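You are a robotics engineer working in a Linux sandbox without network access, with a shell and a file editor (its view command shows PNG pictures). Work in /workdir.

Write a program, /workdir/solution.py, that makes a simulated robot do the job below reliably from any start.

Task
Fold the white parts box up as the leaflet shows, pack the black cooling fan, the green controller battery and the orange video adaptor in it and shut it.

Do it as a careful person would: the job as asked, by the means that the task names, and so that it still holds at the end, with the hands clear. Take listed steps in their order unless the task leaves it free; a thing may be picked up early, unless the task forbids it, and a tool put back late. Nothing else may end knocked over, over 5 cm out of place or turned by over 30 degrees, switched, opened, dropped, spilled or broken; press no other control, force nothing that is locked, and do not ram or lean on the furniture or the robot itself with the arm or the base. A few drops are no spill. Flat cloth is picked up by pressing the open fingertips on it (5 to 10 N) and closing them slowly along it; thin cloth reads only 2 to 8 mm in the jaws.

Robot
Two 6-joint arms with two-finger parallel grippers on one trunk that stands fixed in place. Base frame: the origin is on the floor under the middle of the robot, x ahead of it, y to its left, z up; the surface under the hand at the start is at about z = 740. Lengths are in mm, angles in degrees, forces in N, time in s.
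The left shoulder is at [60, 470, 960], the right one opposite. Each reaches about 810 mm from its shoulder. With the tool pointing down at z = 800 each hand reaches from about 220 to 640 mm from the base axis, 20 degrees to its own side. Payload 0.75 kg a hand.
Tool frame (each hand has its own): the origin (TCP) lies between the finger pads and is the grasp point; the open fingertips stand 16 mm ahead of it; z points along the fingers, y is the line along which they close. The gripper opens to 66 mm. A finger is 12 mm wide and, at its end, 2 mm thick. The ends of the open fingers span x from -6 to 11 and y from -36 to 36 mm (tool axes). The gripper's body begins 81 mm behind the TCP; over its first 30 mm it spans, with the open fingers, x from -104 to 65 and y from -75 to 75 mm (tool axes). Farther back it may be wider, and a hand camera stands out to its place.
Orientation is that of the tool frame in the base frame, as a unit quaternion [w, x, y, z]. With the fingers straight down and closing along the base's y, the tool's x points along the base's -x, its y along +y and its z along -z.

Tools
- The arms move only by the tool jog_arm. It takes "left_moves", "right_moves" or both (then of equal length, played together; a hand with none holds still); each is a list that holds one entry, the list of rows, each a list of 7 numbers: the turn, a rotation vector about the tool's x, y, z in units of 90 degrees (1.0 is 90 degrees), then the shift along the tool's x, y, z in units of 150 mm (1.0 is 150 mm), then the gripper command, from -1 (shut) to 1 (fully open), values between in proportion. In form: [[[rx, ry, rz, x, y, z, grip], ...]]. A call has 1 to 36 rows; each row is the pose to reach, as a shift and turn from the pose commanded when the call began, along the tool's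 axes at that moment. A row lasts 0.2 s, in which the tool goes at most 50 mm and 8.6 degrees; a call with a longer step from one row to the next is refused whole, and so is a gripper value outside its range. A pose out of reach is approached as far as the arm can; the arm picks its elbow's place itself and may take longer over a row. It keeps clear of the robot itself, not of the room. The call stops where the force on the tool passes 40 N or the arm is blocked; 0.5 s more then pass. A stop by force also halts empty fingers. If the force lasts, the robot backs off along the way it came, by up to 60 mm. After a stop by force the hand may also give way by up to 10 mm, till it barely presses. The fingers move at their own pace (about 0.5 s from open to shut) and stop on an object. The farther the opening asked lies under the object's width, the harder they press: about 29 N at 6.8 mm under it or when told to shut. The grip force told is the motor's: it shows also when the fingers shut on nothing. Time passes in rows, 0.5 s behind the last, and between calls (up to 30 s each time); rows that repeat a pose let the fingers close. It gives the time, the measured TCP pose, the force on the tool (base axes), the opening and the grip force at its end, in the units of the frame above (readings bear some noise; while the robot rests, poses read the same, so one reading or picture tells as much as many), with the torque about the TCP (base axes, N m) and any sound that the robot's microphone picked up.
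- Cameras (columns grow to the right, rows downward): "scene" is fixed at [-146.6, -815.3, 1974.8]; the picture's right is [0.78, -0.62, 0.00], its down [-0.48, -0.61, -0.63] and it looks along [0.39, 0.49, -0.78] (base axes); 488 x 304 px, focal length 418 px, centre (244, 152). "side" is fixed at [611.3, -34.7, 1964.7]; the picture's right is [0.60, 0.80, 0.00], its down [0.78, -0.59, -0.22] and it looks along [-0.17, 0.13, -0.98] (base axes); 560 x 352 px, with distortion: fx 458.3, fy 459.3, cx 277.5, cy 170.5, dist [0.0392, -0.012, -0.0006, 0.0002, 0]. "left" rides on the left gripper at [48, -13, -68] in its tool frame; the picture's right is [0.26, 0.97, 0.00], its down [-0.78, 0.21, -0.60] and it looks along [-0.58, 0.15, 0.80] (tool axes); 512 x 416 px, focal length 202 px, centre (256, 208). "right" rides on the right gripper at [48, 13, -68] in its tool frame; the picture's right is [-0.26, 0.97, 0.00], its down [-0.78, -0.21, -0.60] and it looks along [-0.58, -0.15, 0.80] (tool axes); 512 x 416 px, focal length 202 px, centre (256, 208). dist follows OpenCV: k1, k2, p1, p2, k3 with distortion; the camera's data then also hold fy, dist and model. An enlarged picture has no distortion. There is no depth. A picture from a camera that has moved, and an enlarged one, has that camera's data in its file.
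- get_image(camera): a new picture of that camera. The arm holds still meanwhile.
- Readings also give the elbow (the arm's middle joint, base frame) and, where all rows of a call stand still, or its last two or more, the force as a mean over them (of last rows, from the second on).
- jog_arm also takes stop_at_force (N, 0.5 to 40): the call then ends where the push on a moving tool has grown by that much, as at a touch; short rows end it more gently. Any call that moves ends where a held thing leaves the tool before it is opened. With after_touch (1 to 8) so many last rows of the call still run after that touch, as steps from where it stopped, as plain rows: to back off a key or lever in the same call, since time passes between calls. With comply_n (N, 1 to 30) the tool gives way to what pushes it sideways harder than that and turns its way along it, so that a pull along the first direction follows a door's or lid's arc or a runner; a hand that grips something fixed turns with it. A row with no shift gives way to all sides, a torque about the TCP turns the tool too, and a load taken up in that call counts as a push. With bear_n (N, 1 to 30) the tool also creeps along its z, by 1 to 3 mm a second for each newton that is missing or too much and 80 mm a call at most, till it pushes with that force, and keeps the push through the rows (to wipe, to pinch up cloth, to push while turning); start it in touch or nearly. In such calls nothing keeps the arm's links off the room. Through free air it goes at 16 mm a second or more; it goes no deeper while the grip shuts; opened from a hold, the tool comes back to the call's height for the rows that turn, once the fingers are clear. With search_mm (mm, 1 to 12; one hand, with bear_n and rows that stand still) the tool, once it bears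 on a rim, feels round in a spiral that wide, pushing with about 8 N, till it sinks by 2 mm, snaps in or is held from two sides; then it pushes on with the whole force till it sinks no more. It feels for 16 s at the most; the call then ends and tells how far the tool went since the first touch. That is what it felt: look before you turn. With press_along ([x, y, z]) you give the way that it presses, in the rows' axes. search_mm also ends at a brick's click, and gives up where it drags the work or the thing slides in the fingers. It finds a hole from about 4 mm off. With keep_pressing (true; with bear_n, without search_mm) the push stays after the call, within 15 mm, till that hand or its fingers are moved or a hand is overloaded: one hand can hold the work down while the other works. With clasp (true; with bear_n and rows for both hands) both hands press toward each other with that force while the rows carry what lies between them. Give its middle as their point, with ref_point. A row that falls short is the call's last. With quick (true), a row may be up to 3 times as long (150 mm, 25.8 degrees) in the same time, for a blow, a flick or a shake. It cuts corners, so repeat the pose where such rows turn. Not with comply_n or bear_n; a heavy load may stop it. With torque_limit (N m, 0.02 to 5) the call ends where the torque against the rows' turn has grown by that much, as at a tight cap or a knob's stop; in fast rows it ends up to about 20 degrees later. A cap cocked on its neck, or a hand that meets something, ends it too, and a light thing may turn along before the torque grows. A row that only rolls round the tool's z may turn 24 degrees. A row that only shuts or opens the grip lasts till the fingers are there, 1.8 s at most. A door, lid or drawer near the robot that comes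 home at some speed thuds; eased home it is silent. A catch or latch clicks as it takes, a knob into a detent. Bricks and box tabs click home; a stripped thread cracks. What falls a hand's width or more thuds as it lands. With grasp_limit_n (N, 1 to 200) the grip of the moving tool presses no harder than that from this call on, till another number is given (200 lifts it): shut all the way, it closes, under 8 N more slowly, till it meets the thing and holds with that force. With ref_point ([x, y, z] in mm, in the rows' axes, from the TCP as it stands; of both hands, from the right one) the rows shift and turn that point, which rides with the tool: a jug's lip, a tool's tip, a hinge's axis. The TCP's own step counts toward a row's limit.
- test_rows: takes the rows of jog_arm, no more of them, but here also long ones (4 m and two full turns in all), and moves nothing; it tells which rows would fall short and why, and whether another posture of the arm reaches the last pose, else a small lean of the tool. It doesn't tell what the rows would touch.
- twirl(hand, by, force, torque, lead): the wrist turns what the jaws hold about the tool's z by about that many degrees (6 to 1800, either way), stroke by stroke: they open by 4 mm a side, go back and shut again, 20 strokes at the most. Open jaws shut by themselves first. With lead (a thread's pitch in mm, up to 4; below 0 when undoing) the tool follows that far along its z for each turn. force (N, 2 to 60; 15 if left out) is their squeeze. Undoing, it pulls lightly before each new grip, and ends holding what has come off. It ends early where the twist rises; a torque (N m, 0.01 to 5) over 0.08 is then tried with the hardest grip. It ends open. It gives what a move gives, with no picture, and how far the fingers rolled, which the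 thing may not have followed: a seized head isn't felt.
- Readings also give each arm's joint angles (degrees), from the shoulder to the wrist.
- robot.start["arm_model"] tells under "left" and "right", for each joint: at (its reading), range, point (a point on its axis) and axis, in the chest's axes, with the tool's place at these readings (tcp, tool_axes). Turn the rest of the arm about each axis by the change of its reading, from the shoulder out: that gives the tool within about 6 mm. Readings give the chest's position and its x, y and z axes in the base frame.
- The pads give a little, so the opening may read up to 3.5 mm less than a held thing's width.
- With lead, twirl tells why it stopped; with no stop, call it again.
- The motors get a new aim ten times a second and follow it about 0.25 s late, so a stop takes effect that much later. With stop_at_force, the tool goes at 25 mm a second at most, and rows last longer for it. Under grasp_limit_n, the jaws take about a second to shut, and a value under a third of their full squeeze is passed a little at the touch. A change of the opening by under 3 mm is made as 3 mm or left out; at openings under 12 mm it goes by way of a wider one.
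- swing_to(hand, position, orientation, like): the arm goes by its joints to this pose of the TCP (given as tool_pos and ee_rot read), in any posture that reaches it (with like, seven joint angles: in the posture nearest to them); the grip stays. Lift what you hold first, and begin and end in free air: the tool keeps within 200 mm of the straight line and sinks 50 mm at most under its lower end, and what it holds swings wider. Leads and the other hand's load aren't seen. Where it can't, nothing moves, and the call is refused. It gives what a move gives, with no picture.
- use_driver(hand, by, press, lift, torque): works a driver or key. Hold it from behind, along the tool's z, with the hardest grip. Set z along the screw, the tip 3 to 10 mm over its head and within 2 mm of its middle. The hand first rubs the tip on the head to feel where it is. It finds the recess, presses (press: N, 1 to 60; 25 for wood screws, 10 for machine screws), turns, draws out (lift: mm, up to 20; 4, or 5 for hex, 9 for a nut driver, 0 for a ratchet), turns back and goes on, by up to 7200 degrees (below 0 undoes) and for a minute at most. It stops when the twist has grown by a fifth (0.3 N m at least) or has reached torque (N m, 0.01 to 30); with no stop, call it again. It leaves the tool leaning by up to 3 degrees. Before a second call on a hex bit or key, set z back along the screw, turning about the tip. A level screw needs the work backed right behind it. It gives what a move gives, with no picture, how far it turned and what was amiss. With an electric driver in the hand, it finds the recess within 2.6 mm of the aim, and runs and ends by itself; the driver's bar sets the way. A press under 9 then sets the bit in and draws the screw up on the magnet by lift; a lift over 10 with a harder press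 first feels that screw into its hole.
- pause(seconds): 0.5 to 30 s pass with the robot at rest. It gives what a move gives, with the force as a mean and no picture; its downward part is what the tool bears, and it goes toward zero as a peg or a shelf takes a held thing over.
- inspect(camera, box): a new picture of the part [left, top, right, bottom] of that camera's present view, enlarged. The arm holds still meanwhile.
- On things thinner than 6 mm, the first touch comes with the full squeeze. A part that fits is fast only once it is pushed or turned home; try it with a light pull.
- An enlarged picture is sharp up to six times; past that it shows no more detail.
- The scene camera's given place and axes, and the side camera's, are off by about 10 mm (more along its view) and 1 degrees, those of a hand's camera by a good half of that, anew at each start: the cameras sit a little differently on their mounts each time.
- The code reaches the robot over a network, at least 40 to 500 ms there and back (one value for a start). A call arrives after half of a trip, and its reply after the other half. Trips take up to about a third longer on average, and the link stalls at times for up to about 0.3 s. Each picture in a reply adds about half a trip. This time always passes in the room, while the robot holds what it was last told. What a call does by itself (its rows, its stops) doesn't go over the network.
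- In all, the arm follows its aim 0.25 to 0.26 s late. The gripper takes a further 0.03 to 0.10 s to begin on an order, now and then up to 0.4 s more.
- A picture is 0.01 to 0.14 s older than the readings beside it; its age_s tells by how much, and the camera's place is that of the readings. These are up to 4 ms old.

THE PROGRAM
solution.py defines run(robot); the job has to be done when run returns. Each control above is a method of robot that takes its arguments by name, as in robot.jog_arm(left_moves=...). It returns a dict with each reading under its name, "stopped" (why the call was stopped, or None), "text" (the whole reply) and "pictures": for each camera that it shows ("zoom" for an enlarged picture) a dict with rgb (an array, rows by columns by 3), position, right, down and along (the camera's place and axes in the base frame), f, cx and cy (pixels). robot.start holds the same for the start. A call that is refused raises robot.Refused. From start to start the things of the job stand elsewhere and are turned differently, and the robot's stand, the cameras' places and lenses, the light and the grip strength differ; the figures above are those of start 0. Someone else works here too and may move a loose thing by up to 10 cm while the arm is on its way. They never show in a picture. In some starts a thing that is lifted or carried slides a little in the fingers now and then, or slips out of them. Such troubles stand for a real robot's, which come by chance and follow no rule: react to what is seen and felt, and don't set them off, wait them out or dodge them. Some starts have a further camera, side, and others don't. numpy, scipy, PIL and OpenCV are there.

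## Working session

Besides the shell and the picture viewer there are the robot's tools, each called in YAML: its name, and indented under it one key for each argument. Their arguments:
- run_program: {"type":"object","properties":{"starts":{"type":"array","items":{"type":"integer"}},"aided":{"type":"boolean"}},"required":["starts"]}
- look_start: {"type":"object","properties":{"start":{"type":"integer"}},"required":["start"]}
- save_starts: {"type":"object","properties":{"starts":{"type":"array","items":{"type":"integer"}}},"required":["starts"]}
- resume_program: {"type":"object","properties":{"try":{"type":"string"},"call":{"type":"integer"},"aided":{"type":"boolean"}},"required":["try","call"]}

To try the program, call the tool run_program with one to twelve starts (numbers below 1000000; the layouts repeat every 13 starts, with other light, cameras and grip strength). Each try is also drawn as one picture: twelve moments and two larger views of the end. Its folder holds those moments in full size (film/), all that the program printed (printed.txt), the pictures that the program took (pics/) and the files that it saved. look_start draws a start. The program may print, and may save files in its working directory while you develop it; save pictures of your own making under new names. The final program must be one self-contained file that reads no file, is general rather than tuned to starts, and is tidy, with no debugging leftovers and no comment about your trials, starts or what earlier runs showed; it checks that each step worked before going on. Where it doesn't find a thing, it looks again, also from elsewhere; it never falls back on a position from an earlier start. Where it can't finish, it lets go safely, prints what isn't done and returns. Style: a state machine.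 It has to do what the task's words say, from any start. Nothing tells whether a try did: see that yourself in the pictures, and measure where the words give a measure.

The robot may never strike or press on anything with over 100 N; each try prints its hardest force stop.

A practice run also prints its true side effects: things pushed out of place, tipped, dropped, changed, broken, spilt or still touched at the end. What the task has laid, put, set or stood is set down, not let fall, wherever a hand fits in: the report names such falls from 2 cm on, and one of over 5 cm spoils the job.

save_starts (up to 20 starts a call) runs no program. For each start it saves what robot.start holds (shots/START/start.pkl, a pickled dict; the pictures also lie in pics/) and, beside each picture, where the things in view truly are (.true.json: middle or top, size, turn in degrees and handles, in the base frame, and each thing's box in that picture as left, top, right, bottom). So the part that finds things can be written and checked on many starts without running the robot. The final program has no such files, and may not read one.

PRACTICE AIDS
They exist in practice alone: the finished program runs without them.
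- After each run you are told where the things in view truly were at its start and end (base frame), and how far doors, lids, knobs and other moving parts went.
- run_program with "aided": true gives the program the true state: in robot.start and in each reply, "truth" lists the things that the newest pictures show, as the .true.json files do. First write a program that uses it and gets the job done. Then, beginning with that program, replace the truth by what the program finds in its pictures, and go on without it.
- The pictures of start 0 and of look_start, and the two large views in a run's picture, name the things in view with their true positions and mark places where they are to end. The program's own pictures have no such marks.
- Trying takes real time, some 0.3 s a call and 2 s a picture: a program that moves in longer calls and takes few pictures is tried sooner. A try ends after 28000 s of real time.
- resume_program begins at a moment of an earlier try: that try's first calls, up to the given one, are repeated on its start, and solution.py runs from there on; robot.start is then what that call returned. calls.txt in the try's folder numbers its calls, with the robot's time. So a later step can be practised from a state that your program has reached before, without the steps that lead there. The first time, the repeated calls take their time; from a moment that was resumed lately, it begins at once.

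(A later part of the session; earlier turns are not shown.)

```bash
cd /workdir; cat src/f_stage.py src/g_fold.py
```

```text
# ---------------------------------------------------------------- bringing the box within reach

STRETCH = 555.0     # with its wrist farther out than this, an arm is too straight to work well
FULL_STRETCH = 572.0
CELL = vec(15, 15, 5)
LATTICE = np.stack(np.meshgrid(np.arange(240, 616, 15.0), np.arange(-105, 466, 15.0), np.arange(0, 360, 5.0),
                               indexing='ij'), -1)

# One way to do a part of a job: the arm, how it goes about it, and its poses in the box's axes. Where both arms work,
# side is the way, in those axes, that has to point to this arm's side. A job lists the ways for each of its parts.
Way = collections.namedtuple('Way', 'arm how poses side stretch', defaults=[None, STRETCH])


def in_box_axes(steps):
    return [(tip - Z * TABLE, axes) for tip, axes, *_ in steps]


def feasible(rig, way, places):
    """For each place (x, y, yaw) of the box: whether the arm can go through the poses."""
    arm, turns = way.arm, Rotation.from_euler('z', places[:, 2:], degrees=True).as_matrix()
    middles, live, last = np.c_[places[:, :2], np.full(len(places), TABLE)], np.arange(len(places)), None
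    if way.side is not None:
        live = live[(turns @ way.side)[:, 1] * arm.side > 0.7]
    for tip, axes in way.poses:
        if not len(live):
            break
        tips, R = middles[live] + turns[live] @ tip, turns[live] @ axes
        tools = tips - R @ TIP
        q = arm.true.estimate(tools, R, way.stretch - rig.caution / 3)
        good = (arm.true.margin(q) > 5) & (q[:, 4] > 14) & (np.abs(q[:, 5]) < 162)
        good &= ((tips[:, 1] < TABLE_END - 30) | (tip[2] > 15)) & (tips[:, 0] < rig.far_limit + 5)
        good &= rig.room_gap(arm, tools, R) > 6 + rig.caution
        if last is not None:
            good &= np.abs(q - last).max(1) < 100
        live, last = live[good], q[good]
    return np.isin(np.arange(len(places)), live)


def suits(rig, job, among):
    """Those of these places on the lattice at which the job can be done."""
    for part in job:
        done = np.zeros_like(among)
        for way in part:
            left = among & ~done
            if left.any():
                done[left] = feasible(rig, way, LATTICE[left])
        among = done
    return among


def footprint(box, job=()):
    """The outline, in its own axes, of the box and of the room that the fingers need for the job."""
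    tips = [tip[:2] + 36 * rot(Z, angle)[:2, 0] for part in job for tip, _ in part[0].poses if tip[2] < 40
            for angle in range(0, 360, 90)]
    return cv2.convexHull(np.float32([*box.placed(0, 0, 0).spheres()[:, :2], *tips]))[:, 0]


def distance_to(item, outline, places):
    """For each place of the box: how far the thing's middle lies outside that outline."""
    (x, y), yaw = np.moveaxis(item.middle[:2] - places[..., :2], -1, 0), places[..., 2]
    normals, extents = convex(outline)
    return (np.stack([x * cos(yaw) + y * sin(yaw), y * cos(yaw) - x * sin(yaw)], -1) @ normals.T - extents).max(-1)


def on_free_table(rig):
    """The places on the lattice at which the box lies clear of the stand and of what stands round the work place."""
    def extent(places):
        (u, v), yaw = footprint(rig.box).T, places[..., 2:]
        x, y = places[..., :1] + u * cos(yaw) - v * sin(yaw), places[..., 1:2] + u * sin(yaw) + v * cos(yaw)
        return np.stack([-x.min(-1), x.max(-1), -y.min(-1), places[..., 1]], -1)

    limits = np.maximum((-STAND_FRONT - 10, max(rig.far_limit - 5, 650), 190, TABLE_END - 80), extent(rig.box.place) + 2)
    return (extent(LATTICE) <= limits).all(-1)


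def cell(places):
    index = np.round((places - LATTICE[0, 0, 0]) / CELL).astype(int)
    index[..., 2] %= LATTICE.shape[2]
    return tuple(np.moveaxis(np.clip(index, 0, np.array(LATTICE.shape[:3]) - 1), -1, 0))


def shrunk(mask, axes=(0, 1, 2)):
    return np.all([np.roll(mask, step, axis) for axis in axes for step in (-1, 1)], 0) & mask


def spread_costs(costs, moves):
    """For each place on the lattice: the least sum of the way to another place and the cost there.
    moves: for each step (axis, sign) on the lattice, the places from which it can be taken."""
    before = None
    while not np.array_equal(costs, before):
        before = costs
        for (axis, sign), able in moves.items():
            costs = np.where(able, np.minimum(costs, np.roll(costs, -sign, axis) + (15, 15, 10)[axis]), costs)
    return costs


def clear_of_box(box, arm, tip, axes):
    """Whether the gripper's body keeps clear of the box."""
    body = hand_spheres(arm.side, 40)[10:]
    return gap(np.c_[tip + (body[:, :3] - TIP) @ axes.T, body[:, 3]], box.spheres()) > 0


def holds(rig):
    """The ways to slide the box: pinching a wall that stands (how is None), or else pushing at an edge (how is the
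    way of the push)."""
    box, found = rig.box.placed(0, 0, 0), []
    frames = box.frames()
    for (name, u), v, hand in itertools.product((('side+', 111), ('side-', -111)), (0, -35, 35), (1, -1)):
        if 45 < box.angle[name] < 115:
            found.append((None, frames[name][0] @ (u, v, CARD / 2) + frames[name][1], frame(-Z, X * hand)))
    edges = (('side+', (131, 44), X), ('side-', (-131, 44), -X), ('flap', (0, 301), Y), ('inner', (0, -171), -Y))
    for (name, point, out), lean, hand in itertools.product(edges * (not found), (0, -20, 20, -40, 40), (1, -1)):
        rim = frames[name][0] @ (*point, CARD) + frames[name][1] - Z * TABLE
        tip = rim * (1, 1, 0) + out * (5 + rim[2] * np.tan(np.radians(max(lean + 15, 0)))) + Z * 5 * sin(abs(lean))
        found.append((-out, tip + Z * TABLE, frame(out * sin(lean) - Z * cos(lean), np.cross(Z, out) * hand)))
    return [Way(arm, how, in_box_axes([(tip, axes), (tip + Z * 50, axes)]), None, STRETCH if how is None else FULL_STRETCH - 6)
            for how, tip, axes in found for arm in rig.arms if clear_of_box(box, arm, tip, axes)]


def skim(rig, arm, end):
    """Feels for the table, and takes the fingertips to that place just over it, so that they do not drag."""
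    rig.go(arm, push=-7 * Z, rows=2)
    start = arm.goal() + Z * np.clip((arm.at() - arm.goal())[2] + 1.2, -2, 5)
    rig.go(arm, start, push=np.zeros(3), rows=2)
    for place in np.linspace(start, vec(*end[:2], start[2]), 2 + int(np.linalg.norm(end - start) / 12))[1:]:
        arm.trim = arm.trim + 0.6 * (arm.goal_q - arm.q)
        rig.go(arm, place, speed=35)
    rig.insist(arm, 3, 25)


def slide_box(rig, hold, place):
    arm, (tip, axes), start, end = hold.arm, hold.poses[0], rig.box, rig.box.placed(*place)
    rig.park(rig.other(arm))
    if hold.how is None:
        hover(rig, arm, start.at(*tip) + Z * 50, start.axes @ axes)
        rig.play(Path(arm).to(grip=38).to(rig.box.at(*tip), speed=80).to(grip=0, rows=2).wait(0.4).by(Z * 2), grasp_limit_n=200)
        path = Path(arm).to(end.at(*tip) + Z * 2, end.axes @ axes, speed=70, turn=15).wait(0.2)
        path.to(end.at(*tip), grip=30, rows=3).wait(0.4)
        rig.doubts = {name: (end.angle[name] - 4, 92) for name in ('side+', 'side-') if tip[0] * PANELS[name][1][0] > 0}
    else:
        behind = start.at(*tip - 10 * hold.how)
        hover(rig, arm, behind + Z * 50, start.axes @ axes)
        rig.play(Path(arm).to(grip=54).to(behind + Z * 5, speed=80).to(behind, speed=25))
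        skim(rig, arm, end.at(*tip + 3 * hold.how))
        path = Path(arm).by(end.axes @ hold.how * -8, rows=2)
    for item in rig.items.values():
        if item.inside(start):
            item.middle, item.yaw = end.at(*start.local(item.middle)), item.yaw + end.yaw - start.yaw
    rig.box = end
    rig.play(path.by(Z * 50))
    survey(rig, arm)


def best_slide(rig, grasps, costs):
    """The straight slide that lowers the cost most, as the hold and the box's new place; or None.
    grasps: each hold with the places on the lattice at which it works."""
    here, slides = rig.box.place, []
    better = costs < costs[cell(here)] - 25
    for hold, works in grasps:
        moves, left = LATTICE[better & works] - here, costs[better & works]
        moves[:, 2] = wrap(moves[:, 2])
        good = np.ones(len(moves), bool)
        if hold.how is not None:
            way = rig.box.axes @ hold.how
            straight = way * np.maximum(moves @ way, 0)[:, None]
            good, moves = (np.abs(moves - straight) <= (9, 9, 2.5)).all(1), straight
        for share in np.linspace(0.05, 1, 20):
            good &= works[cell(here + moves * share)] | (np.abs(moves * share) < CELL).all(1)
        score = left[good] + 0.5 * np.abs(moves[good] * (1, 1, 2)).sum(1)
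        slides += [(score[i], hold, moves[good][i]) for i in np.argsort(score)[:5]]
    for _, hold, move in sorted(slides, key=lambda slide: slide[0]):
        if feasible(rig, hold, here + move * np.linspace(0, 1, 13)[:, None]).all():
            return hold, here + move
    return None


def plan_slide(rig, job, later, least=0):
    """What to do next to get the box to where the job can be done with room to spare, and the later ones too if
    that may be: the things to clear away first (so many at least), and the slide (None if nothing is better than staying)."""
    here, free = rig.box.place, on_free_table(rig)
    near = np.all(np.abs(wrap(LATTICE - here, vec(1e4, 1e4, 360))) <= CELL * (1, 1, 0.5), -1)
    fits = still = suits(rig, job, free)
    roomy = shrunk(fits, (0, 1))
    goals = np.where(fits, 1000 - 450 * roomy - 200 * shrunk(roomy, (0, 1)) - 250 * shrunk(fits) - 100 * shrunk(shrunk(fits)), np.inf)
    for other in later:
        still = suits(rig, other, still)
        goals += 120 * ~still + 120 * ~shrunk(still)
    grasps = [(hold, suits(rig, [[hold]], free | near)) for hold in holds(rig)]
    moves = {(axis, sign): np.any([works for hold, works in grasps if hold.how is None or sign * (rig.box.axes @ hold.how)[axis] > 0.7]
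                                  + [np.zeros_like(free)], 0) for axis in range(3) for sign in (-1, 1)}
    loose, sliding, working = loose_items(rig), footprint(rig.box), footprint(rig.box, job)
    passing = {item: near | (distance_to(item, sliding, LATTICE) > min(50, distance_to(item, sliding, here))) for item in loose}
    staying = {item: distance_to(item, working, LATTICE) > 42 for item in loose}
    best = np.inf, None, None, None
    for count in range(least, len(loose) + 1):
        for cleared in itertools.combinations(loose, count):
            if goals.min() + 450 * count < best[0]:
                through, at = (np.all([free | near] + [masks[item] for item in loose if item not in cleared], 0)
                               for masks in (passing, staying))
                costs = spread_costs(np.where(at, goals, np.inf), {step: able & through for step, able in moves.items()})
                best = min(best, (costs[cell(here)] + 450 * count, cleared, costs, through), key=lambda plan: plan[0])
    _, cleared, costs, through = best
    if costs is None:
        raise Failed('there is no place for the box where it can be worked on')
    return cleared, best_slide(rig, [(hold, works & through) for hold, works in grasps
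                                     if feasible(rig, hold, here[None])[0]], costs)


def loose_items(rig):
    return [item for item in rig.items.values() if not item.inside(rig.box)]


def ways_here(rig, job, slack=0.0):
    """The ways to do the job's parts, if the box lies right for it even when it shifts by that much; else None."""
    places = rig.box.place + slack * np.array([(0, 0, 0), (1, 0, 0.15), (-1, 0, -0.15), (0, 1, -0.15), (0, -1, 0.15)])
    ways = [next((way for way in part if feasible(rig, way, places).all()), None) for part in job]
    room = all(distance_to(item, footprint(rig.box, job), places).min() > 30 for item in loose_items(rig))
    return ways if room and all(ways) else None


def stage(rig, job, later=()):
    """Slides the box, if need be, to where the job can be done. Gives the way to do each of its parts."""
    for attempt in range(12):
        ways = ways_here(rig, job, 9) or (attempt == 0 and ways_here(rig, job, 3))
        if ways:
            return ways
        cleared, slide = plan_slide(rig, job, later)
        if not (cleared or slide or ways_here(rig, job)):
            cleared, slide = plan_slide(rig, job, later, 1)
        if cleared:
            clear_away(rig, min(cleared, key=lambda item: item.middle[1]).name)
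        elif slide:
            slide_box(rig, *slide)
        else:
            break
    ways = ways_here(rig, job, 3) or ways_here(rig, job)
    if not ways:
        raise Failed('the box cannot be brought to where it can be worked on')
    return ways


def hover(rig, arm, tip, axes):
    """Takes the hand to that pose over its work, and checks from there where the box lies."""
    rig.reach(arm, tip, axes)
    before = rig.box
    fit = fit_box(rig.view(arm), before, {}, 0, 0)
    if fit.count > 50 and fit.share > 0.66:
        rig.box = before.placed(*fit.box.place)
    else:
        survey(rig, arm)
        if np.abs(rig.box.place - before.place).max() > 6:
            raise Failed('the box has been moved')
        rig.reach(arm, tip, axes)


# ---------------------------------------------------------------- folding at a crease that lies on the table

INNER, OUTER = -1, 1        # the finger toward the middle of the box, and the other one
FLARE = 0.08                # a finger's inner face leans outward by this slope
CRANK = 42.0                # the most that the hand leans over the box
DRAW = 0.25
STEEP = 32.0                # from this angle on, a flap's edge slides up a closing finger
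LENGTHS = {'side+': 44.5, 'side-': 44.5, 'wing+': 37.1, 'wing-': 37.1, 'flap': 36.5,
           'front': 45.1, 'top': 6.7, 'inner': 42.6}


class Crease:
    """A crease that lies on the table, as a frame to work in: outward from it, and height. A positive tilt leans the
    hand over the box."""

    def __init__(self, box, name, hand=1, lean=0.0, aside=0.0):
        _, crease, way, _ = PANELS[name]
        self.box, self.name, self.hand, self.lean = box, name, hand, lean
        self.angle = max(0, box.folded(name))
        self.room = 3.5 if name == 'inner' and self.angle < 50 else 27.0 if self.angle < 50 else 45.0
        self.out = box.axes @ (*way, 0)
        self.origin = box.at(*crease) + np.cross(Z, self.out) * aside

    def at(self, out, height):
        return self.origin + self.out * out + Z * height

    def axes(self, tilt):
        upright = frame(self.out * sin(tilt) - Z * cos(tilt), self.hand * (self.out * cos(tilt) + Z * sin(tilt)))
        return upright @ rot(Y, self.lean)

    def finger(self, which, opening):
        return TIP + Y * self.hand * which * opening / 2

    def pose(self, which, place, tilt, opening):
        """The hand's pose that has the tip of that finger at the place."""
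        return place + self.axes(tilt) @ (TIP - self.finger(which, opening)), self.axes(tilt)

    def profile(self, angle):
        """The outer face of what hangs on the crease, folded by that angle: points (outward, height)."""
        riders = {name: self.box.angle[name] for name in ('top', 'inner') if self.name == 'front'}
        start, heading, points = vec(0, CARD / 2), 0.0, []
        for name, bend in {self.name: angle, **riders}.items():
            heading += bend
            way, face = vec(cos(heading), sin(heading)), vec(sin(heading), -cos(heading)) * CARD / 2
            points += [start + face + way * length for length in np.linspace(0, LENGTHS[name], 90)]
            start = start + way * LENGTHS[name]
        return np.array(points)

    def seen_by_hand(self, angle, inside, tilt):
        """With the inner fingertip on the card so far inside the crease: for each point of the profile the opening
        at which the outer finger meets it, and how far up that finger."""
        points = self.profile(angle) - (-inside, CARD)
        up = points @ (-sin(tilt), cos(tilt))
        return points @ (cos(tilt), sin(tilt)) - FLARE * np.maximum(up, 0), up

    def opening(self, angle, inside, tilt):
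        across, up = self.seen_by_hand(angle, inside, tilt)
        return across[up >= min(0, up.max() - 1)].max()

    def rolling(self, inside, tilt, most):
        """The angles, tilts and openings by which the flap goes up without sliding on the outer finger."""
        across, up = self.seen_by_hand(self.angle, inside, tilt)
        point, tilts = across.argmax(), np.arange(tilt, most + 0.1, 0.5)
        steps = []
        for angle in np.arange(self.angle, 180, 2.0):
            seen = np.array([self.seen_by_hand(angle, inside, now) for now in tilts])[:, :, point]
            best = np.abs(seen[:, 1] - up[point]).argmin()
            steps.append((angle, tilts[best], seen[best, 0]))
            if best == len(tilts) - 1 or angle - tilts[best] > 70:
                break
        return np.array(steps)


def flap_job(rig, name):
    def poses(hand):
        crease = Crease(Box(0, 0, 0), name, hand)
        steps = ((18, 95, 0, OPEN), (18, 0, -5, OPEN), (18, 0, CRANK / 2, OPEN), (18, 0, CRANK, 55), (27, 0, CRANK, 15))
        return in_box_axes(crease.pose(INNER, crease.at(-inside, height), *rest) for inside, height, *rest in steps)

    return [[Way(arm, hand, poses(hand)) for arm in rig.arms for hand in (1, -1)]]


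def heel(tilt):
    """How high a fingertip's inner edge stands when the finger leans on the card by that tilt."""
    return Z * 2.6 * (max(tilt, 0) / 45) ** 2.6


def come_down(rig, arm, crease, out, height, tilt, opening):
    """Brings the outer fingertip down to that place from above the flap."""
    above = crease.profile(crease.angle)[:, 1].max() + 14
    rig.play(Path(arm).to(*crease.pose(OUTER, crease.at(out, above), tilt, opening), grip=opening)
             .to(*crease.pose(OUTER, crease.at(out, height), tilt, opening), speed=70))


def land_level(rig, arm, crease):
    """Sets the open fingers down, one on the card and one just over the table outside its edge, and levels them by
    touch. Gives the hand's tilt."""
    inner, outer, level = crease.finger(INNER, OPEN), crease.finger(OUTER, OPEN), -np.degrees(CARD / OPEN)
    profile = crease.profile(crease.angle)
    out = profile[:, 0].max() + 4
    come_down(rig, arm, crease, out, 6, level - 2, OPEN)
    if crease.name == 'front':
        out = (profile[:, 0] - FLARE * profile[:, 1]).max()
        rig.go(arm, *crease.pose(OUTER, crease.at(out - 1, 6), level - 2, OPEN), rows=2)
    rig.play(Path(arm).by(-6 * Z, speed=25).to(push=-14 * Z).wait(0.2))
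    table = arm.at(outer)[2] - TABLE
    rig.play(Path(arm).to(*crease.pose(OUTER, crease.at(out, table + 2.3), level + 2, OPEN), rows=3).wait(0.2))
    card = arm.at(inner)[2] - TABLE
    tilt = np.degrees((table + 0.2 - card) / OPEN)
    for _ in range(3):
        rig.play(Path(arm).to(*crease.pose(INNER, crease.at(out - OPEN, card), tilt, OPEN), rows=2))
        gap = arm.at(outer)[2] - arm.at(inner)[2] + card - table
        if abs(gap - 0.15) < 0.2:
            break
        tilt -= np.degrees((gap - 0.15) / OPEN)
    rig.note('level', table, card - CARD, 'gap', gap)
    if crease.name == 'inner':
        opening = LENGTHS['inner'] + crease.room
        tilt *= OPEN / opening
        rig.play(Path(arm).to(grip=OPEN - 8).to(*crease.pose(INNER, crease.at(-crease.room, card), tilt, opening), grip=opening,
                                                 push=-9 * Z, rows=6).wait(0.4))
        rig.log('drawn', arm); rig.slip(arm, crease)
    return tilt


def land(rig, arm, crease):
    """Sets the hand down astride the raised flap, its inner finger on the card. The outer finger nudges the flap
    first, which lines the box up with the hand. Gives how far inside the crease the inner finger stands."""
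    profile = crease.profile(crease.angle)
    edge = (profile[:, 0] - FLARE * profile[:, 1]).max() + 0.3
    opening = min(OPEN, edge + crease.room)
    come_down(rig, arm, crease, profile[:, 0].max() + 7, CARD + 3, 0, min(OPEN, opening + 20))
    rig.play(Path(arm).to(*crease.pose(OUTER, crease.at(edge - 4, CARD + 3), 0, opening), grip=opening, rows=4))
    crease.origin += crease.out * ((arm.at(crease.finger(OUTER, opening)) - crease.origin) @ crease.out - edge)
    rig.log('nudged', arm); rig.slip(arm, crease)
    rig.play(Path(arm).to(*crease.pose(OUTER, crease.at(edge, CARD), 0, opening), rows=2).to(push=-14 * Z))
    rig.play(Path(arm).by(Z * np.clip((arm.at() - arm.goal())[2], -2, 2)))
    return opening - edge


def bearing(crease, tilt):
    """The push on the pinning finger. A leaning finger slips, so the hand then draws the box inward too, and the
    table's friction holds it against the other finger."""
    return -(18 + tilt / 8) * (Z + crease.out * np.clip(tilt / 50, 0, 0.1 if crease.name == 'inner' else DRAW))


def let_go(rig, arm, crease):
    """Lets the flap spring back against the opening hand, and lifts the hand off."""
    first, tilt = arm.opening, np.degrees(np.arcsin(arm.axes[:, 2] @ crease.out))
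    pin = arm.at(crease.finger(INNER, first)) - heel(tilt)
    path = Path(arm).to(grip=first).to(*crease.pose(INNER, pin + heel(tilt), tilt, first), push=-8 * Z)
    for share in np.linspace(0, 1, 7)[1:]:
        now, opening = tilt + (min(tilt, 15) - tilt) * share, first + (OPEN - first) * min(1, 1.3 * share)
        path.to(*crease.pose(INNER, pin + heel(now), now, opening), grip=opening)
    rig.play(path.by(Z * 75, push=np.zeros(3)), grasp_limit_n=200)
    rig.log('released', arm)


def scoop(rig, arm, crease, squeeze, seconds):
    """Lifts a flap that lies low: one finger pins the card, and the other takes the flap's edge up by friction as
    the hand leans over."""
    tilt = 0.0
    if crease.angle < 9:
        tilt = land_level(rig, arm, crease)
    else:
        land(rig, arm, crease)
    pinning = crease.finger(INNER, arm.grip)
    rig.play(Path(arm).to(push=bearing(crease, 0)).to(grip=0), grasp_limit_n=squeeze)
    rig.log('closed', arm)
    if crease.name == 'front':
        crease.box.angle['inner'] = max(crease.box.angle['inner'], 88 - crease.box.angle['top'])
    inside = arm.opening + 1 - crease.opening(crease.angle, 0, -3)
    if inside > 0:
        pin = arm.at(crease.finger(INNER, arm.opening))
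        pin[2], path = arm.goal(pinning)[2], Path(arm)
        steps = crease.rolling(inside, tilt, CRANK)
        for now in np.linspace(tilt, steps[-1, 1], int((steps[-1, 1] - tilt) / 4) + 2)[1:]:
            opening = np.interp(now, steps[:, 1], steps[:, 2])
            path.to(*crease.pose(INNER, pin + heel(now), now, opening), push=bearing(crease, now))
        rig.play(path.wait(seconds))
        rig.note('planned', steps[-1], 'inside', inside); rig.slip(arm, crease)
        rig.log('cranked', arm)
    let_go(rig, arm, crease)


def fold_over(rig, arm, crease, goal, most, seconds):
    """Folds a flap that stands well off the table on to the goal: one finger pins the card, and the other closes on
    the flap while the hand leans over, to that tilt at most."""
    inside = land(rig, arm, crease)
    pin, path = arm.goal(crease.finger(INNER, arm.grip)), Path(arm).to(push=bearing(crease, 0))
    for angle in np.linspace(crease.angle, goal, int((goal - crease.angle) / 5) + 4):
        tilt = np.interp(angle, (max(crease.angle, goal - 55), goal), (0, most))
        opening = crease.opening(angle, inside, tilt)
        path.to(*crease.pose(INNER, pin + heel(tilt), tilt, opening), grip=opening - 1.5, push=bearing(crease, tilt))
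    with contextlib.suppress(Stopped):
        rig.play(path.wait(0.6))
    rig.note('planned', goal, 'inside', inside, 'w', opening)
    rig.log('folded', arm); rig.slip(arm, crease)
    rig.pause(seconds)
    let_go(rig, arm, crease)


def fold_flap(rig, name, goal, lean, later):
    """One stroke toward folding a flap so far that it rests where it should; tells whether it went to the goal."""
    (arm, hand, *_), = stage(rig, flap_job(rig, name), later)
    rig.park(rig.other(arm))
    crease = Crease(rig.box, name, hand)
    hover(rig, arm, crease.at(10, 95), crease.axes(0))
    crease = Crease(rig.box.placed(*rig.box.place), name, hand)
    rig.log(f'--- {name} {arm.name} {hand} at {crease.angle:.0f}')
    whole = crease.angle >= (50 if goal > 110 else STEEP)
    highest = 0.66 * goal + 6 if whole else 76
    rig.doubts = {name: (max(0, crease.angle - 20), highest), **({'inner': rig.box.folded('inner') + vec(-8, 10)} if name == 'front' else {})}
    if crease.angle < STEEP:
        scoop(rig, arm, crease, *((11, 1) if crease.angle < 9 else (8, 4)))
    else:
        fold_over(rig, arm, crease, *((goal, lean, 2) if whole else (105, 24, 1)))
    if name == 'inner':
        rig.box.angle['top'] = 39.0 if whole else crease.angle / 7
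    rig.box.fold(name, highest - 18 if crease.angle >= STEEP else crease.angle + 20)
    survey(rig, arm)
    return whole
```

```bash
cd /workdir; cat src/h_ears.py src/i_front.py src/m_main.py
```

```text
# ---------------------------------------------------------------- the ears

def finger_corners(side, heights):
    """The corners of one finger's cross-sections, from its tip, in the tool's axes."""
    return np.array([(x, side * y, -s) for s in heights
                     for x in (-5.2 - 0.324 * s, 5 + 0.213 * s) for y in (FLARE * s, 2 + 0.414 * s)])


def ear_steps(box, name, hand, goal):
    """The hand's poses and openings that sweep an ear in with one finger while the other pins the card. The hand
    leans at first, so that the fingertip pushes, low and far from the crease."""
    side, (u, v), box = PANELS[name][0], np.sign(PANELS[name][1]), box.placed(*box.middle[:2], box.yaw)
    pin, leaning, steps = box.at(30 * u, 101 * v, CARD), box.angle[side], []
    corners = finger_corners(hand, (0, 18, 36))
    for angle in np.linspace(box.angle[name], goal, int((goal - box.angle[name]) / 7) + 2):
        box.angle[name], box.angle[side] = angle, np.interp(angle, (0, 40), (leaning, 88))
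        R, t = box.frames()[name]
        outward, lean = unit(R[:, 2] * (-1, -1, 0)), np.interp(angle, (30, 110), (20, 0))
        along = 73.2 + np.interp(angle, (0, 60, 135), (38, 30, 33))
        face = tip = (R @ (92 * u, along * v, 0) + t) * (1, 1, 0) + Z * (pin[2] + 3)
        for _ in range(3):
            across = unit(tip - pin)
            axes = rot(across, -lean * u * v) @ frame(across * across[2] - Z, across * hand)
            sunk = ((face + corners @ axes.T - t) @ R[:, 2]).max()
            tip = face + outward * sunk / -(outward @ R[:, 2])
        opening = min(np.linalg.norm(tip - pin), OPEN)
        steps.append((pin + across * opening / 2 + Z * 5 * sin(lean), axes, opening))
    return steps


def ear_job(rig, name):
    def poses(hand):
        steps = ear_steps(rig.box.placed(0, 0, 0), name, hand, 146)
        return in_box_axes((tip + Z * lift, axes) for (tip, axes, _), lift in
                           ((steps[0], 80), (steps[0], 0), (steps[len(steps) // 2], 0), (steps[-1], 0), (steps[-1], 60)))

    return [[Way(arm, hand, poses(hand)) for arm in rig.arms for hand in (1, -1)]]


def tuck_ear(rig, name, goal, later):
    """Folds an ear in so far that it rests where it should."""
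    (arm, hand, *_), = stage(rig, ear_job(rig, name), later)
    rig.park(rig.other(arm))
    tip, axes, _ = ear_steps(rig.box, name, hand, goal)[0]
    hover(rig, arm, tip + Z * 80, axes)
    rig.log(f'--- {name} {arm.name} {hand} at {rig.box.angle[name]:.0f}')
    (tip, axes, opening), *steps = ear_steps(rig.box, name, hand, goal)
    rig.doubts = {PANELS[name][0]: (58, 92), name: (max(-10, rig.box.angle[name] - 10), 100)}
    aside = tip + axes[:, 1] * hand * 8
    path = Path(arm).to(aside + Z * 55, axes, grip=OPEN).to(aside + Z * 8, speed=70).to(tip + Z * 5, grip=opening + 2, rows=2)
    path.to(tip, speed=25).to(push=-17 * Z)
    for tip, axes, opening in steps:
        path.to(tip, axes, grip=opening)
    rig.play(path.wait(0.4))
    rig.log('swept', arm)
    rig.pause(2)
    path = Path(arm)
    for tip, axes, opening in reversed(steps[len(steps) * 2 // 5:-1]):
        path.to(tip, axes, grip=opening)
    rig.play(path.by(Z * 60, push=np.zeros(3)))
    rig.log('released', arm)
    rig.box.fold(name, 0.66 * (goal - 20))
    survey(rig, arm)


# ---------------------------------------------------------------- rolling the inner wall in

def on_inner(angles, along):
    """The point (outward, height) on the inner wall so far from its crease, for these angles of the front wall, its
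    top and the inner wall."""
    headings = np.cumsum(angles)
    ways = np.c_[cos(headings), sin(headings)]
    return (0, CARD / 2) + vec(LENGTHS['front'], LENGTHS['top'], along) @ ways + ways[2, ::-1] * (1, -1) * CARD / 2


def front_crease(box, lean=0.0):
    """The front wall is rolled near its far end, which leaves the near end to the other hand."""
    return Crease(box, 'front', -1, lean, 40)


def roll_steps(box, lean):
    """The steps that roll the inner wall in. The outer finger pushes the front wall upright and holds it; the inner
    one takes the inner wall down behind the ears."""
    crease, steps = front_crease(box), []
    front, *rest = (box.angle[name] for name in ('front', 'top', 'inner'))

    def add(point, tilt, opening, inward=0.0, down=0.0):
        crease.lean = lean * np.interp(tilt, (-CRANK, 0), (0.4, 1))
        steps.append((*crease.pose(OUTER, crease.at(*point), tilt, opening), opening, -inward * crease.out - down * Z))

    def wall(angle):
        return vec(cos(angle), sin(angle)) * 38 + vec(sin(angle), 1 - cos(angle)) * CARD / 2

    for off in ((18, 45), (18, 0)):
        add(wall(front) + off, -CRANK, OPEN)
    for share in np.linspace(0, 1, 4):
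        add(wall(front + (93 - front) * share), -CRANK, OPEN, 7 * share, 2 * share)
    add(wall(93), -CRANK, 42, 7, 2)
    for share in np.linspace(0, 1, 11):
        angles = vec(90, *(rest + (vec(76, 104) - rest) * share))
        point, heading = on_inner(angles, 28), angles.sum()
        off = CARD / 2 + np.interp(heading, (175, 190, 205, 220), (0, 2, 2, 0))
        across = point - (off, 24)
        tilt = np.clip(np.degrees(np.arctan2(across[1], -across[0])), -2, CRANK)
        opening = -across[0] / cos(tilt)
        add((off, point[1] - opening * sin(tilt)), -tilt, opening - 1, np.interp(heading, (165, 185, 205, 230), (6, 0, 0, 5)), 7)
    return steps


def bear(rig, arm, force):
    """Presses down till the motors read about that force."""
    rig.go(arm, push=-force * Z)
    for _ in range(3):
        if abs(force - arm.force[2]) < 3:
            break
        arm.trim = arm.trim - arm.give(arm.goal_q)[:, 2] * np.clip(0.7 * (force - arm.force[2]), -8, 8)
        rig.go(arm)


def leaning(box, lean, hand):
    """The axes of a hand that closes across the box and leans toward the lid's side by that angle."""
    return box.axes @ frame(-Y * sin(lean) - Z * cos(lean), X * hand)


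def pinning_ways(arm, spot, leans, side):
    """The ways to hold the card down there with the shut fingers."""
    return [Way(arm, None, [(vec(*spot, CARD + 4 * sin(abs(lean)) + lift), leaning(Box(0, 0, 0), lean, hand)) for lift in (0, 70)], side)
            for lean in leans for hand in (1, -1)]


def bear_on(rig, arm, tip, force):
    """Comes down on that place with the shut fingers, and presses."""
    rig.play(Path(arm).to(tip + Z * 8, grip=0, speed=80).to(tip, speed=25))
    bear(rig, arm, force)
    rig.log('held', arm)


def hold_down(rig, way, force):
    tip, axes = way.poses[0]
    rig.reach(way.arm, rig.box.at(*tip) + Z * 70, rig.box.axes @ axes)
    bear_on(rig, way.arm, rig.box.at(*tip), force)


def let_up(rig, arm, height=70):
    arm.trim = np.zeros(6)
    rig.play(Path(arm).to(push=np.zeros(3)).by(Z * height))


def go_through(rig, arm, steps, **options):
    path = Path(arm)
    for tip, axes, opening, push in steps:
        path.to(tip, axes, grip=opening, push=push, rows=2 + int(abs(opening - path.grip) / 4))
    rig.play(path, **options)


def follow(rig, arm, steps, **options):
    """Comes down by the first two steps, and goes through the others."""
    (above, axes, opening, _), (beside, *_), *steps = steps
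    rig.reach(arm, above, axes)
    rig.play(Path(arm).to(grip=opening).to(beside, speed=80))
    go_through(rig, arm, steps, **options)


def open_and_lift(rig, arm, crease):
    """Lets go of the rolled wall so that it can spring open freely if it has not caught."""
    wall = arm.at(crease.finger(OUTER, arm.opening))
    path = Path(arm).to(grip=arm.opening, push=np.zeros(3))
    path.to(*crease.pose(OUTER, wall + crease.out * 2, -8, OPEN), grip=OPEN, rows=8).wait(0.4)
    rig.play(path.by(Z * 22 + crease.out * 6).by(Z * 55 + crease.out * 14), grasp_limit_n=200)


def squaring_ways(rig, name):
    """The ways to pinch a side upright."""
    box, u = rig.box.placed(0, 0, 0), PANELS[name][1][0]
    return [Way(arm, None, [(vec(u, v, 26 + lift), axes) for lift in (0, 50)])
            for lean, v, arm, hand in itertools.product((0, 20, -20, 30, -30), (0, 30), rig.arms, (1, -1))
            for axes in [leaning(box, lean, hand)] if clear_of_box(box, arm, box.at(u, v, 26), axes)]


def square_side(rig, name, way):
    """Sets a side upright again that has been pushed outward, so that its ear is no prop to the inner wall."""
    arm, (tip, axes) = way.arm, way.poses[0]
    rig.park(rig.other(arm))
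    hover(rig, arm, rig.box.at(*tip) + Z * 50, rig.box.axes @ axes)
    upright, outward = rig.box.at(*tip), rig.box.axes[:, 0] * np.sign(tip[0]) * 26 * cos(rig.box.angle[name])
    path = Path(arm).to(grip=44).to(upright + outward, speed=80).to(upright, grip=0, rows=3).wait(0.6)
    rig.play(path.to(grip=44).wait(0.4).by(Z * 50), grasp_limit_n=200)
    rig.log('squared', arm)
    rig.box.fold(name, max(82, rig.box.angle[name]))


def seating_way(rig, lean):
    """The left hand's poses: on the lid, over it, on the way, over the wall's ridge, and on the ridge."""
    toward = rot(Z, 125) @ X
    axes = frame(-toward * sin(lean) - Z * cos(lean), np.cross(toward, Z))
    tips = (40, 170, CARD + 4 * sin(lean)), (40, 170, 75), (-66, 70, 85), (-66, -76, 75), (-66, -76, 50)
    return Way(rig.left, None, [(vec(*tip), axes) for tip in tips], Y)


def roll_job(rig):
    """The right hand rolls the wall while the left one holds the lid down; then the left one presses the wall home."""
    rolling = [Way(rig.right, lean, in_box_axes([steps[i] for i in (0, 1, 5, 10, 14, -1)]), -Y)
               for lean in (0, -8) for steps in [roll_steps(rig.box.placed(0, 0, 0), lean)]]
    return [rolling, [seating_way(rig, lean) for lean in (35, 28)], *(squaring_ways(rig, name) for name in SIDES)]


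def roll(rig, lean):
    """Takes the inner wall down behind the ears and pinches it there lightly; tells whether it went without jamming."""
    arm, steps = rig.right, roll_steps(rig.box, lean)
    follow(rig, arm, steps[:-7], grasp_limit_n=200)
    for step in steps[-7:]:
        go_through(rig, arm, [step])
        if (arm.at() - arm.goal())[2] > 6:
            rig.log('jammed', arm)
            return False
    rig.play(Path(arm).to(grip=0, push=np.zeros(3)).wait(1.2), grasp_limit_n=6)
    rig.log('pinched', arm)
    rig.box.middle += rig.box.axes[:, 1] * np.clip(rig.box.local(arm.at())[1] + 73.2, -6, 6)
    return arm.opening < 14


def press_home(rig, way):
    """Takes the left hand from the lid to the ridge of the rolled wall, presses there till the tabs click, and puts it
    back on the lid."""
    arm, (lid, *route, ridge) = rig.left, (rig.box.at(*tip) for tip, _ in way.poses)
    let_up(rig, arm)
    rig.play(Path(arm).to(route[1]).to(route[2]))
    for aside in (0, -3, 3, -6):
        if rig.clicks < 2:
            spot = ridge + rig.box.axes[:, 1] * aside
            rig.go(arm, spot + Z * 14, speed=80)
            rig.insist(arm)
            bear_on(rig, arm, spot, 14)
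            for force in (20, 25):
                if rig.clicks < 2 and arm.at()[2] > spot[2] - 6:
                    bear(rig, arm, force)
                    rig.pause(0.5)
                    rig.log(f'pressed {force}', arm)
            let_up(rig, arm, 16)
    rig.play(Path(arm).to(route[2]).to(route[1]).to(route[0]))
    bear_on(rig, arm, lid, 14)


def roll_wall(rig):
    """Rolls the inner wall in over the ears and presses it till its tabs click into the floor."""
    (left, right), (rolling, seating, *squaring) = rig.arms, stage(rig, roll_job(rig))
    rig.log(f'--- roll {rolling.how}')
    is_open = rig.box.folded('inner') < 150
    for name, way in zip(SIDES * is_open, squaring):
        square_side(rig, name, way)
    rig.park(right)
    hold_down(rig, seating, 14)
    if is_open:
        hover(rig, right, *roll_steps(rig.box, rolling.how)[0][:2])
        rig.clicks, rig.doubts = 0, {'front': (36, 88), 'inner': (76, 112), 'side+': (64, 92), 'side-': (64, 92)}
        if roll(rig, rolling.how):
            press_home(rig, seating)
        open_and_lift(rig, right, front_crease(rig.box, rolling.how))
    else:
        press_home(rig, seating)
    let_up(rig, left)
    rig.park(left)
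    if rig.clicks >= 2:
        rig.box, rig.doubts = rig.box.rolled(), {}
    survey(rig, right)


# ---------------------------------------------------------------- the job

# Card springs back, so each crease is folded well past where it has to rest.
# name: the least angle at rest, the angle that it is folded to, the most that the hand leans for that
FOLDS = {
    'side+': (82, 155, CRANK), 'side-': (82, 155, CRANK),
    'front ear+': (74, 146, None), 'front ear-': (74, 146, None),
    'back ear+': (80, 147, None), 'back ear-': (80, 147, None),
    'inner': (76, 146, CRANK), 'front': (45, 93, 34),
    'wing+': (84, 148, CRANK), 'wing-': (84, 148, CRANK), 'flap': (50, 105, 24),
}
EARS = ('back ear+', 'front ear+', 'front ear-', 'back ear-')
MOST_MISHAPS = 14


class Job:
    """The state machine. Each state checks its part of the job, takes one step if that is not done, and gives the
    state that comes next."""

    def __init__(self, robot):
        self.rig, self.state, self.mishaps = Rig(robot), self.calibrate, 0
        self.tries, self.whole_folds, self.unsettled = collections.Counter(), collections.Counter(), False

    def count(self, what, most):
        self.tries[what] += 1
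        if self.tries[what] > most:
            raise Hopeless(f'{what} did not work in {most} tries')

    def crease(self, *names):
        """Takes one step at one of these creases; tells whether they all rest as they should."""
        rig = self.rig
        names = [name for name in names if rig.box.folded(name) < FOLDS[name][0] - 2 * self.whole_folds[name]]
        if not names:
            return True
        jobs = {name: (ear_job if name in EARS else flap_job)(rig, name) for name in names}
        if not any(ways_here(rig, job, 3) for job in jobs.values()):
            stage(rig, [[way for part, in jobs.values() for way in part]], jobs.values())
        name = max(names, key=lambda name: (bool(ways_here(rig, jobs[name], 3)), bool(ways_here(rig, jobs[name])),
                                            rig.box.folded(name)))
        (_, goal, lean), later = FOLDS[name], [jobs[other] for other in names if other != name]
        self.count(f'folding the {name}', 14)
        if name in EARS:
            tuck_ear(rig, name, goal + min(2, self.whole_folds[name]), later)
            self.whole_folds[name] += rig.box.folded(name) > 50
        else:
            self.whole_folds[name] += fold_flap(rig, name, goal + 3 * min(2, self.whole_folds[name]), lean, later)
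        return False

    def calibrate(self):
        """getting its bearings"""
        self.count('finding the flat box', 3)
        calibrate(self.rig)
        return self.find_things

    def find_things(self):
        """finding the things to pack"""
        for name in THINGS:
            if name not in self.rig.items:
                self.count(f'finding the {name}', 3)
                find_thing(self.rig, name)
        return self.gather

    def gather(self):
        """bringing the things within reach"""
        for item in sorted(self.rig.items.values(), key=lambda item: item.middle[1]):
            if not any(grip.lean <= MOST_LEAN for grip, _ in grips(self.rig, item, [self.rig.right])):
                self.count(f'moving the {item.name}', 5)
                clear_away(self.rig, item.name)
                return self.gather
        return self.fold_sides

    def fold_sides(self):
        """folding the sides up"""
        return self.tuck_ears if self.crease(*SIDES) else self.fold_sides

    def tuck_ears(self):
        """folding the ears in"""
        return self.crease_inner if self.crease(*EARS) else self.tuck_ears

    def crease_inner(self):
        """creasing the inner wall"""
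        return self.fold_front if self.rig.box.angle['front'] > 10 or self.crease('inner') else self.crease_inner

    def fold_front(self):
        """folding the front wall up"""
        return self.roll_in if self.crease('front') else self.fold_front

    def roll_in(self):
        """rolling the inner wall in"""
        if self.rig.box.folded('inner') > 165 and (self.rig.clicks >= 2 or self.tries['rolling the wall in'] > 2):
            return self.fold_lid_flaps
        self.count('rolling the wall in', 6)
        roll_wall(self.rig)
        return self.roll_in

    def fold_lid_flaps(self):
        """folding the lid's wings and flap in"""
        done = self.crease('back ear+', 'back ear-') and self.crease('wing+', 'wing-') and self.crease('flap')
        return self.raise_back if done else self.fold_lid_flaps

    def raise_back(self):
        """folding the back wall up"""
        if self.rig.box.angle['back'] > 28:
            return self.pack
        self.count('raising the back wall', 5)
        raise_back(self.rig, [pack_job(self.rig), shut_job(self.rig)])
        return self.raise_back

    def pack(self):
        """packing the things"""
        rig = self.rig
        waiting = [item for item in rig.items.values() if not in_its_place(item, rig.box)
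                   and not (item.inside(rig.box) and self.tries[f'packing the {item.name}'] > 2)]
        if not waiting:
            return self.shut
        item = min(waiting, key=lambda item: (not item.inside(rig.box), list(THINGS).index(item.name)))
        self.count(f'packing the {item.name}', 8)
        stage(rig, pack_job(rig), [shut_job(rig)])
        pack(rig, item.name)
        return self.pack

    def shut(self):
        """shutting the lid"""
        if lid_turn(self.rig.box) > 175:
            return None
        self.count('shutting the lid', 4)
        shut_lid(self.rig)
        return self.shut

    def settle(self):
        """Lets go, takes the hands away, and looks at what has become of the box."""
        rig = self.rig
        withdraw(rig)
        if self.state == self.roll_in and rig.clicks >= 2:
            rig.box, rig.doubts = rig.box.rolled(), {}
        if self.state not in (self.calibrate, self.find_things):
            arm = rig.left if rig.box.middle[1] > 0 else rig.right
            rig.park(rig.other(arm))
            survey(rig, arm)

    def step(self):
        try:
            if self.unsettled:
                self.settle()
                self.unsettled = False
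            self.state = self.state()
        except Hopeless:
            raise
        except Failed as failure:
            self.rig.note('MISHAP', failure)
            self.unsettled, self.mishaps = True, self.mishaps + 1
            if self.mishaps > MOST_MISHAPS:
                raise Hopeless(failure)


def withdraw(rig):
    """Opens and lifts the hands that are down at their work; one that holds the box down goes last."""
    for arm in sorted(rig.arms, key=lambda arm: bool(np.any(arm.push)) and arm.grip == 0):
        if arm.at()[2] < TABLE + 75 or np.any(arm.push):
            rig.restate(arm)
            arm.stay()
            path = Path(arm).to(grip=arm.opening + 14).wait(0.6).by(Z * 25 - arm.axes[:, 2] * 15, grip=OPEN, speed=40)
            rig.play(path.by(Z * 50, speed=80), grasp_limit_n=200)


def run(robot):
    job = Job(robot)
    try:
        while job.state:
            job.step()
    except Hopeless as reason:
        print(f'Not done: stopped while {job.state.__doc__}: {reason}')
    with contextlib.suppress(Failed):
        withdraw(job.rig)
        for arm in job.rig.arms:
            job.rig.park(arm)
```

```bash
cd /workdir; grep -A45 CRASH runs/094_start0/log.txt | tail -22; for s in 3 4 6 7 10 11; do grep -A60 CRASH runs/094_start$s/log.txt | grep -E "Error" ; done; cat src/x_dev.py
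```

```text
  File "solution.py", line 1050, in survey
    fit = recognise_box(view, box, rig.doubts)
  File "solution.py", line 2493, in recognise_box
    def recognise_box(view,box,doubts): return report(_recognise(view,box,doubts),view,box,doubts,True)
                                                      ~~~~~~~~~~^^^^^^^^^^^^^^^^^
  File "solution.py", line 567, in recognise_box
    search_angle(view, trial, name, {name: limits})
    ~~~~~~~~~~~~^^^^^^^^^^^^^^^^^^^^^^^^^^^^^^^^^^^
  File "solution.py", line 495, in search_angle
    score(max(itertools.product(*(np.arange(doubts[crease][0], doubts[crease][1] + 1, 2.0 * len(names)) for crease in names)), key=score))
          ~~~^^^^^^^^^^^^^^^^^^^^^^^^^^^^^^^^^^^^^^^^^^^^^^^^^^^^^^^^^^^^^^^^^^^^^^^^^^^^^^^^^^^^^^^^^^^^^^^^^^^^^^^^^^^^^^^^^^^^^^^^^^^^
  File "solution.py", line 493, in score
    return edges.score(box, CARRIED[name])[0]
           ~~~~~~~~~~~^^^^^^^^^^^^^^^^^^^^
  File "solution.py", line 463, in score
    points, tangents, darker, certain, _ = (column[::every] for column in box.edges(view.place, names))
                                                                          ~~~~~~~~~^^^^^^^^^^^^^^^^^^^
  File "solution.py", line 324, in edges
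    shown = ~self.hides(eye, columns[0])
                             ~~~~~~~^^^
IndexError: list index out of range

IndexError: list index out of range
TypeError: can't multiply sequence by non-int of type 'numpy.bool'
TypeError: can't multiply sequence by non-int of type 'numpy.bool'
TypeError: can't multiply sequence by non-int of type 'numpy.bool'
TypeError: can't multiply sequence by non-int of type 'numpy.bool'
TypeError: can't multiply sequence by non-int of type 'numpy.bool'

import pickle, time, os, sys, traceback, io
np.set_printoptions(precision=1, suppress=True, linewidth=250)
TRUE={'side+':'right side','side-':'left side','front ear+':'right front ear','front ear-':'left front ear','back ear+':'right back ear','back ear-':'left back ear','front':'front wall','top':'wall top','inner':'inner wall','back':'back wall','lid':'lid','wing+':'right lid wing','wing-':'left lid wing','flap':'lid flap'}
NAMES={'fan':'black cooling fan','battery':'green controller battery','adaptor':'orange video adaptor'}
HELP=False
_call=Rig.call
def _dev_call(rig, tool, **k):
    r=_call(rig, tool, **k)
    if not hasattr(rig,'truth'): rig.truth={}; rig.fresh=set(); rig.calls=0
    rig.calls+=1; rig.t=r.get('time_s',getattr(rig,'t',0)); rig.fresh=set()
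    for t in r.get('truth',[]):
        n=t['name'].replace('white parts box ',''); rig.truth[n]=t; rig.fresh.add(n)
    for l in r['text'].split('\n'):
        if 'sound' in l or 'heard' in l or 'click' in l or 'thud' in l or 'short' in l or 'stopped in' in l: _write(f'   !! #{rig.calls} '+re.sub('the commanded pose.*|, approached as far as the arm can|\\(the readings.*','',l)[:130]+f" F{rig.left.force} {rig.right.force}")
    return r
Rig.call=_dev_call
def _write(m): open('log.txt','a').write(m+'\n')
def _note(rig,*a): _write(f"{getattr(rig,'t',0):.0f}s "+' '.join(f'{x:.1f}' if isinstance(x,float) else str(x) for x in a))
Rig.note=_note
def _log(rig,tag,arm=None):
    b=rig.truth.get('white parts box',{'centre':[*rig.box.middle],'yaw':rig.box.yaw}); ang={k:round(rig.truth[v]['now']) for k,v in TRUE.items() if v in rig.fresh and abs(rig.truth[v]['now'])>1.5}
    last=getattr(rig,'shown',{}); ch={k:v for k,v in ang.items() if abs(last.get(k,0)-v)>1}; rig.shown={**last,**ch}
    m=f"#{rig.calls} {tag}: {[int(v) for v in b['centre']]} {b['yaw']:.0f}"+(f" t{b['tilt']}" if b.get('tilt') else '')+' '+' '.join(f'{k}={v}' for k,v in ch.items())
    if arm: m+=f" | {arm.name[0]} e{arm.at()-arm.goal()} F{np.round(arm.force).astype(int)} w{arm.opening} g{arm.squeeze}"
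    if arm and np.any(rig.other(arm).push): o=rig.other(arm); m+=f" || e{o.at()-o.goal()} F{np.round(o.force).astype(int)}"
    rig.note(m)
Rig.log=_log
def aided(rig): return 'white parts box' in rig.truth and rig.box.place[0]!=440
def true_box(rig):
    t=rig.truth['white parts box']; v=vec(*t['centre'][:2],t['yaw'])
    if not hasattr(rig,'shift'): rig.shift=rig.box.place-v; rig.shift[2]=wrap(rig.shift[2])
    b=rig.box.placed(*(v+rig.shift))
    for k,n in TRUE.items():
        if n in rig.truth: b.angle[k]=rig.truth[n]['now']
    return b
def _slip(rig,arm,c):
    if aided(rig): n=Crease(true_box(rig),c.name,c.hand); a=arm.at(c.finger(INNER,arm.opening)); rig.note('      A inside',-(a-n.origin)@n.out,'z',a[2]-TABLE,'tilt',np.degrees(np.arcsin(arm.axes[:,2]@n.out)))
Rig.slip=_slip
_view=Rig.view
def _dev_view(rig,arm):
    v=_view(rig,arm); v.call=rig.calls; RIG[:]=[rig]; return v
Rig.view=_dev_view; RIG=[]
def keep(rig,v,**k):
    b=true_box(rig) if aided(rig) else rig.box
    pickle.dump(dict(rgb=v.rgb,f=v.focal,cx=v.centre[0]+.5,cy=v.centre[1]+.5,position=v.place,right=v.axes[:,0],down=v.axes[:,1],along=v.axes[:,2],box=tuple(b.place),angle=b.angle,**k),open(f'v{v.call:04d}.pkl','wb'))
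_fit_box=fit_box; _recognise=recognise_box
def report(F,view,box,doubts,wide):
    rig=RIG[0]; b=F.box; m=f"  see #{view.call}{'' if wide else ' hov'} n{F.count} {F.share:.2f} "; un=[n for n in doubts if not F.shows(n)]
    ok=F.count>(90 if wide else 50) and F.share>(0.72 if wide else 0.66) and not un
    if wide: keep(rig,view,guess=(tuple(box.place),dict(box.angle)),doubts=dict(doubts),search=(28,9))
    if not aided(rig): rig.note(m,b.place,*[f'{n}={b.folded(n):.0f}' for n in doubts],'' if ok else f'REJECTED {un}'); return F
    t=true_box(rig); d=t.local(b.middle)[:2]; dy=wrap(b.yaw-t.yaw); da={n:b.folded(n)-t.folded(n) for n in CREASES if n!='top' and not t.covered(n)}
    off=np.linalg.norm(d)>5 or abs(dy)>2.5 or (wide and max(map(abs,da.values()))>9)
    rig.note(m+f'd{d} {dy:.1f}',*[f'{n}={t.folded(n):.0f}{v:+.0f}' for n,v in da.items() if n in doubts or (wide and abs(v)>4)],'WRONG' if off and ok else '' if ok else f'REJECTED {un}')
    if off and ok and HELP: F.box=t
    return F
def fit_box(view,box,doubts,shift,turn):
    F=_fit_box(view,box,doubts,shift,turn); return F if shift else report(F,view,box,doubts,False)
def recognise_box(view,box,doubts): return report(_recognise(view,box,doubts),view,box,doubts,True)
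_note_items=note_items
def note_items(rig,view):
    names=_note_items(rig,view); s=''
    for n in names:
        it=rig.items[n]
        if NAMES[n] in rig.truth and hasattr(rig,'shift'):
            t=rig.truth[NAMES[n]]; e=np.linalg.norm(it.middle[:2]-t['centre'][:2]-rig.shift[:2]); s+=f" {n} {e:.0f}/{wrap(it.yaw-t['yaw'],it.symmetry):.0f}"+(' BADITEM' if e>12 else '')
        else: s+=f' {n} {it.middle[:2]} {it.yaw:.0f}'
    if sys._getframe(1).f_code.co_name!='survey' or 'BAD' in s: rig.note(f'  items #{view.call}'+s); keep(rig,view,items={n:rig.truth.get(v) for n,v in NAMES.items()},shift=getattr(rig,'shift',None))
    return names
_slide=slide_box
def slide_box(rig,hold,place): rig.log(f"--- slide {hold.arm.name} {'pinch' if hold.how is None else 'push'} {hold.poses[0][0]} to {place}"); _slide(rig,hold,place)
_calibrate=calibrate
def calibrate(rig):
    st=rig.robot.start; f='/workdir/cal/'+'_'.join(f'{v:.0f}' for v in st['left_tool_pos']+st['right_tool_pos'])+f"_{int(st['pictures']['scene']['rgb'].mean())}.pkl"
    if CACHE and os.path.exists(f):
        d=pickle.load(open(f,'rb')); rig.box=Box(*d['box']); rig.far_limit=d['far']
        for arm in rig.arms: arm.error,arm.mount=d[arm.name]; arm.true=arm.chain.corrected(arm.error)
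        for arm in reversed(rig.arms): rig.park(arm)
    else:
        _calibrate(rig); pickle.dump(dict(box=tuple(rig.box.place),far=rig.far_limit,**{a.name:(a.error,a.mount) for a in rig.arms}),open(f,'wb'))
    rig.picture('scene')
    if aided(rig): true_box(rig); rig.note('shift',rig.shift)
CACHE=True
class _P(pickle.Pickler):
    def persistent_id(s,o):
        if o is s.robot: return 'robot'
        if isinstance(o,type) and globals().get(o.__name__) is o and o.__name__ in('Rig','Arm','Chain','Box','Item','View','Job'): return o.__name__
class _U(pickle.Unpickler):
    def persistent_load(s,n): return s.robot if n=='robot' else globals()[n]
def save_job(job):
    f=open(f'job{job.rig.calls:04d}.pkl','wb'); p=_P(f); p.robot=job.rig.robot; views=[a.open_view for a in job.rig.arms]
    for a in job.rig.arms: a.open_view=None
    p.dump({**job.__dict__,'state':job.state.__name__}); f.close()
    for a,v in zip(job.rig.arms,views): a.open_view=v
    if not os.path.exists('open.pkl'): f=open('open.pkl','wb'); p=_P(f); p.robot=job.rig.robot; p.dump(views); f.close()
def load_job(robot,path):
    u=_U(open(path,'rb')); u.robot=robot; job=Job.__new__(Job); job.__dict__.update(u.load()); job.state=getattr(job,job.state)
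    u=_U(open(os.path.dirname(path)+'/open.pkl','rb')); u.robot=robot
    for a,v in zip(job.rig.arms,u.load()): a.open_view=v; a.read(robot.start)
    return job
_step=Job.step; _init=Job.__init__; RESUME={}; UNTIL=None; LIMIT=3600; MISHAPS=6
def _dev_step(job):
    if job.state.__name__==UNTIL or job.rig.t>LIMIT or job.mishaps>MISHAPS: raise Hopeless('dev stop')
    save_job(job); job.rig.note(f'STATE {job.state.__name__} #{job.rig.calls} cpu {time.process_time():.0f}')
    try: _step(job)
    except Failed: raise
    except Exception: _write('CRASH '+traceback.format_exc()); raise Hopeless('crash')
def _dev_init(job,robot):
    for path in RESUME:
        old=load_job(robot,f'/workdir/runs/{path}.pkl')
        if len(RESUME)==1 or abs(old.rig.t-robot.start['time_s'])<60:
            job.__dict__.update(old.__dict__); job.state=getattr(job,old.state.__name__); job.unsettled=True; job.mishaps=0
            for a in job.rig.arms: a.stay(); job.rig.restate(a)
            return
    _init(job,robot)
Job.step=_dev_step; Job.__init__=_dev_init
```

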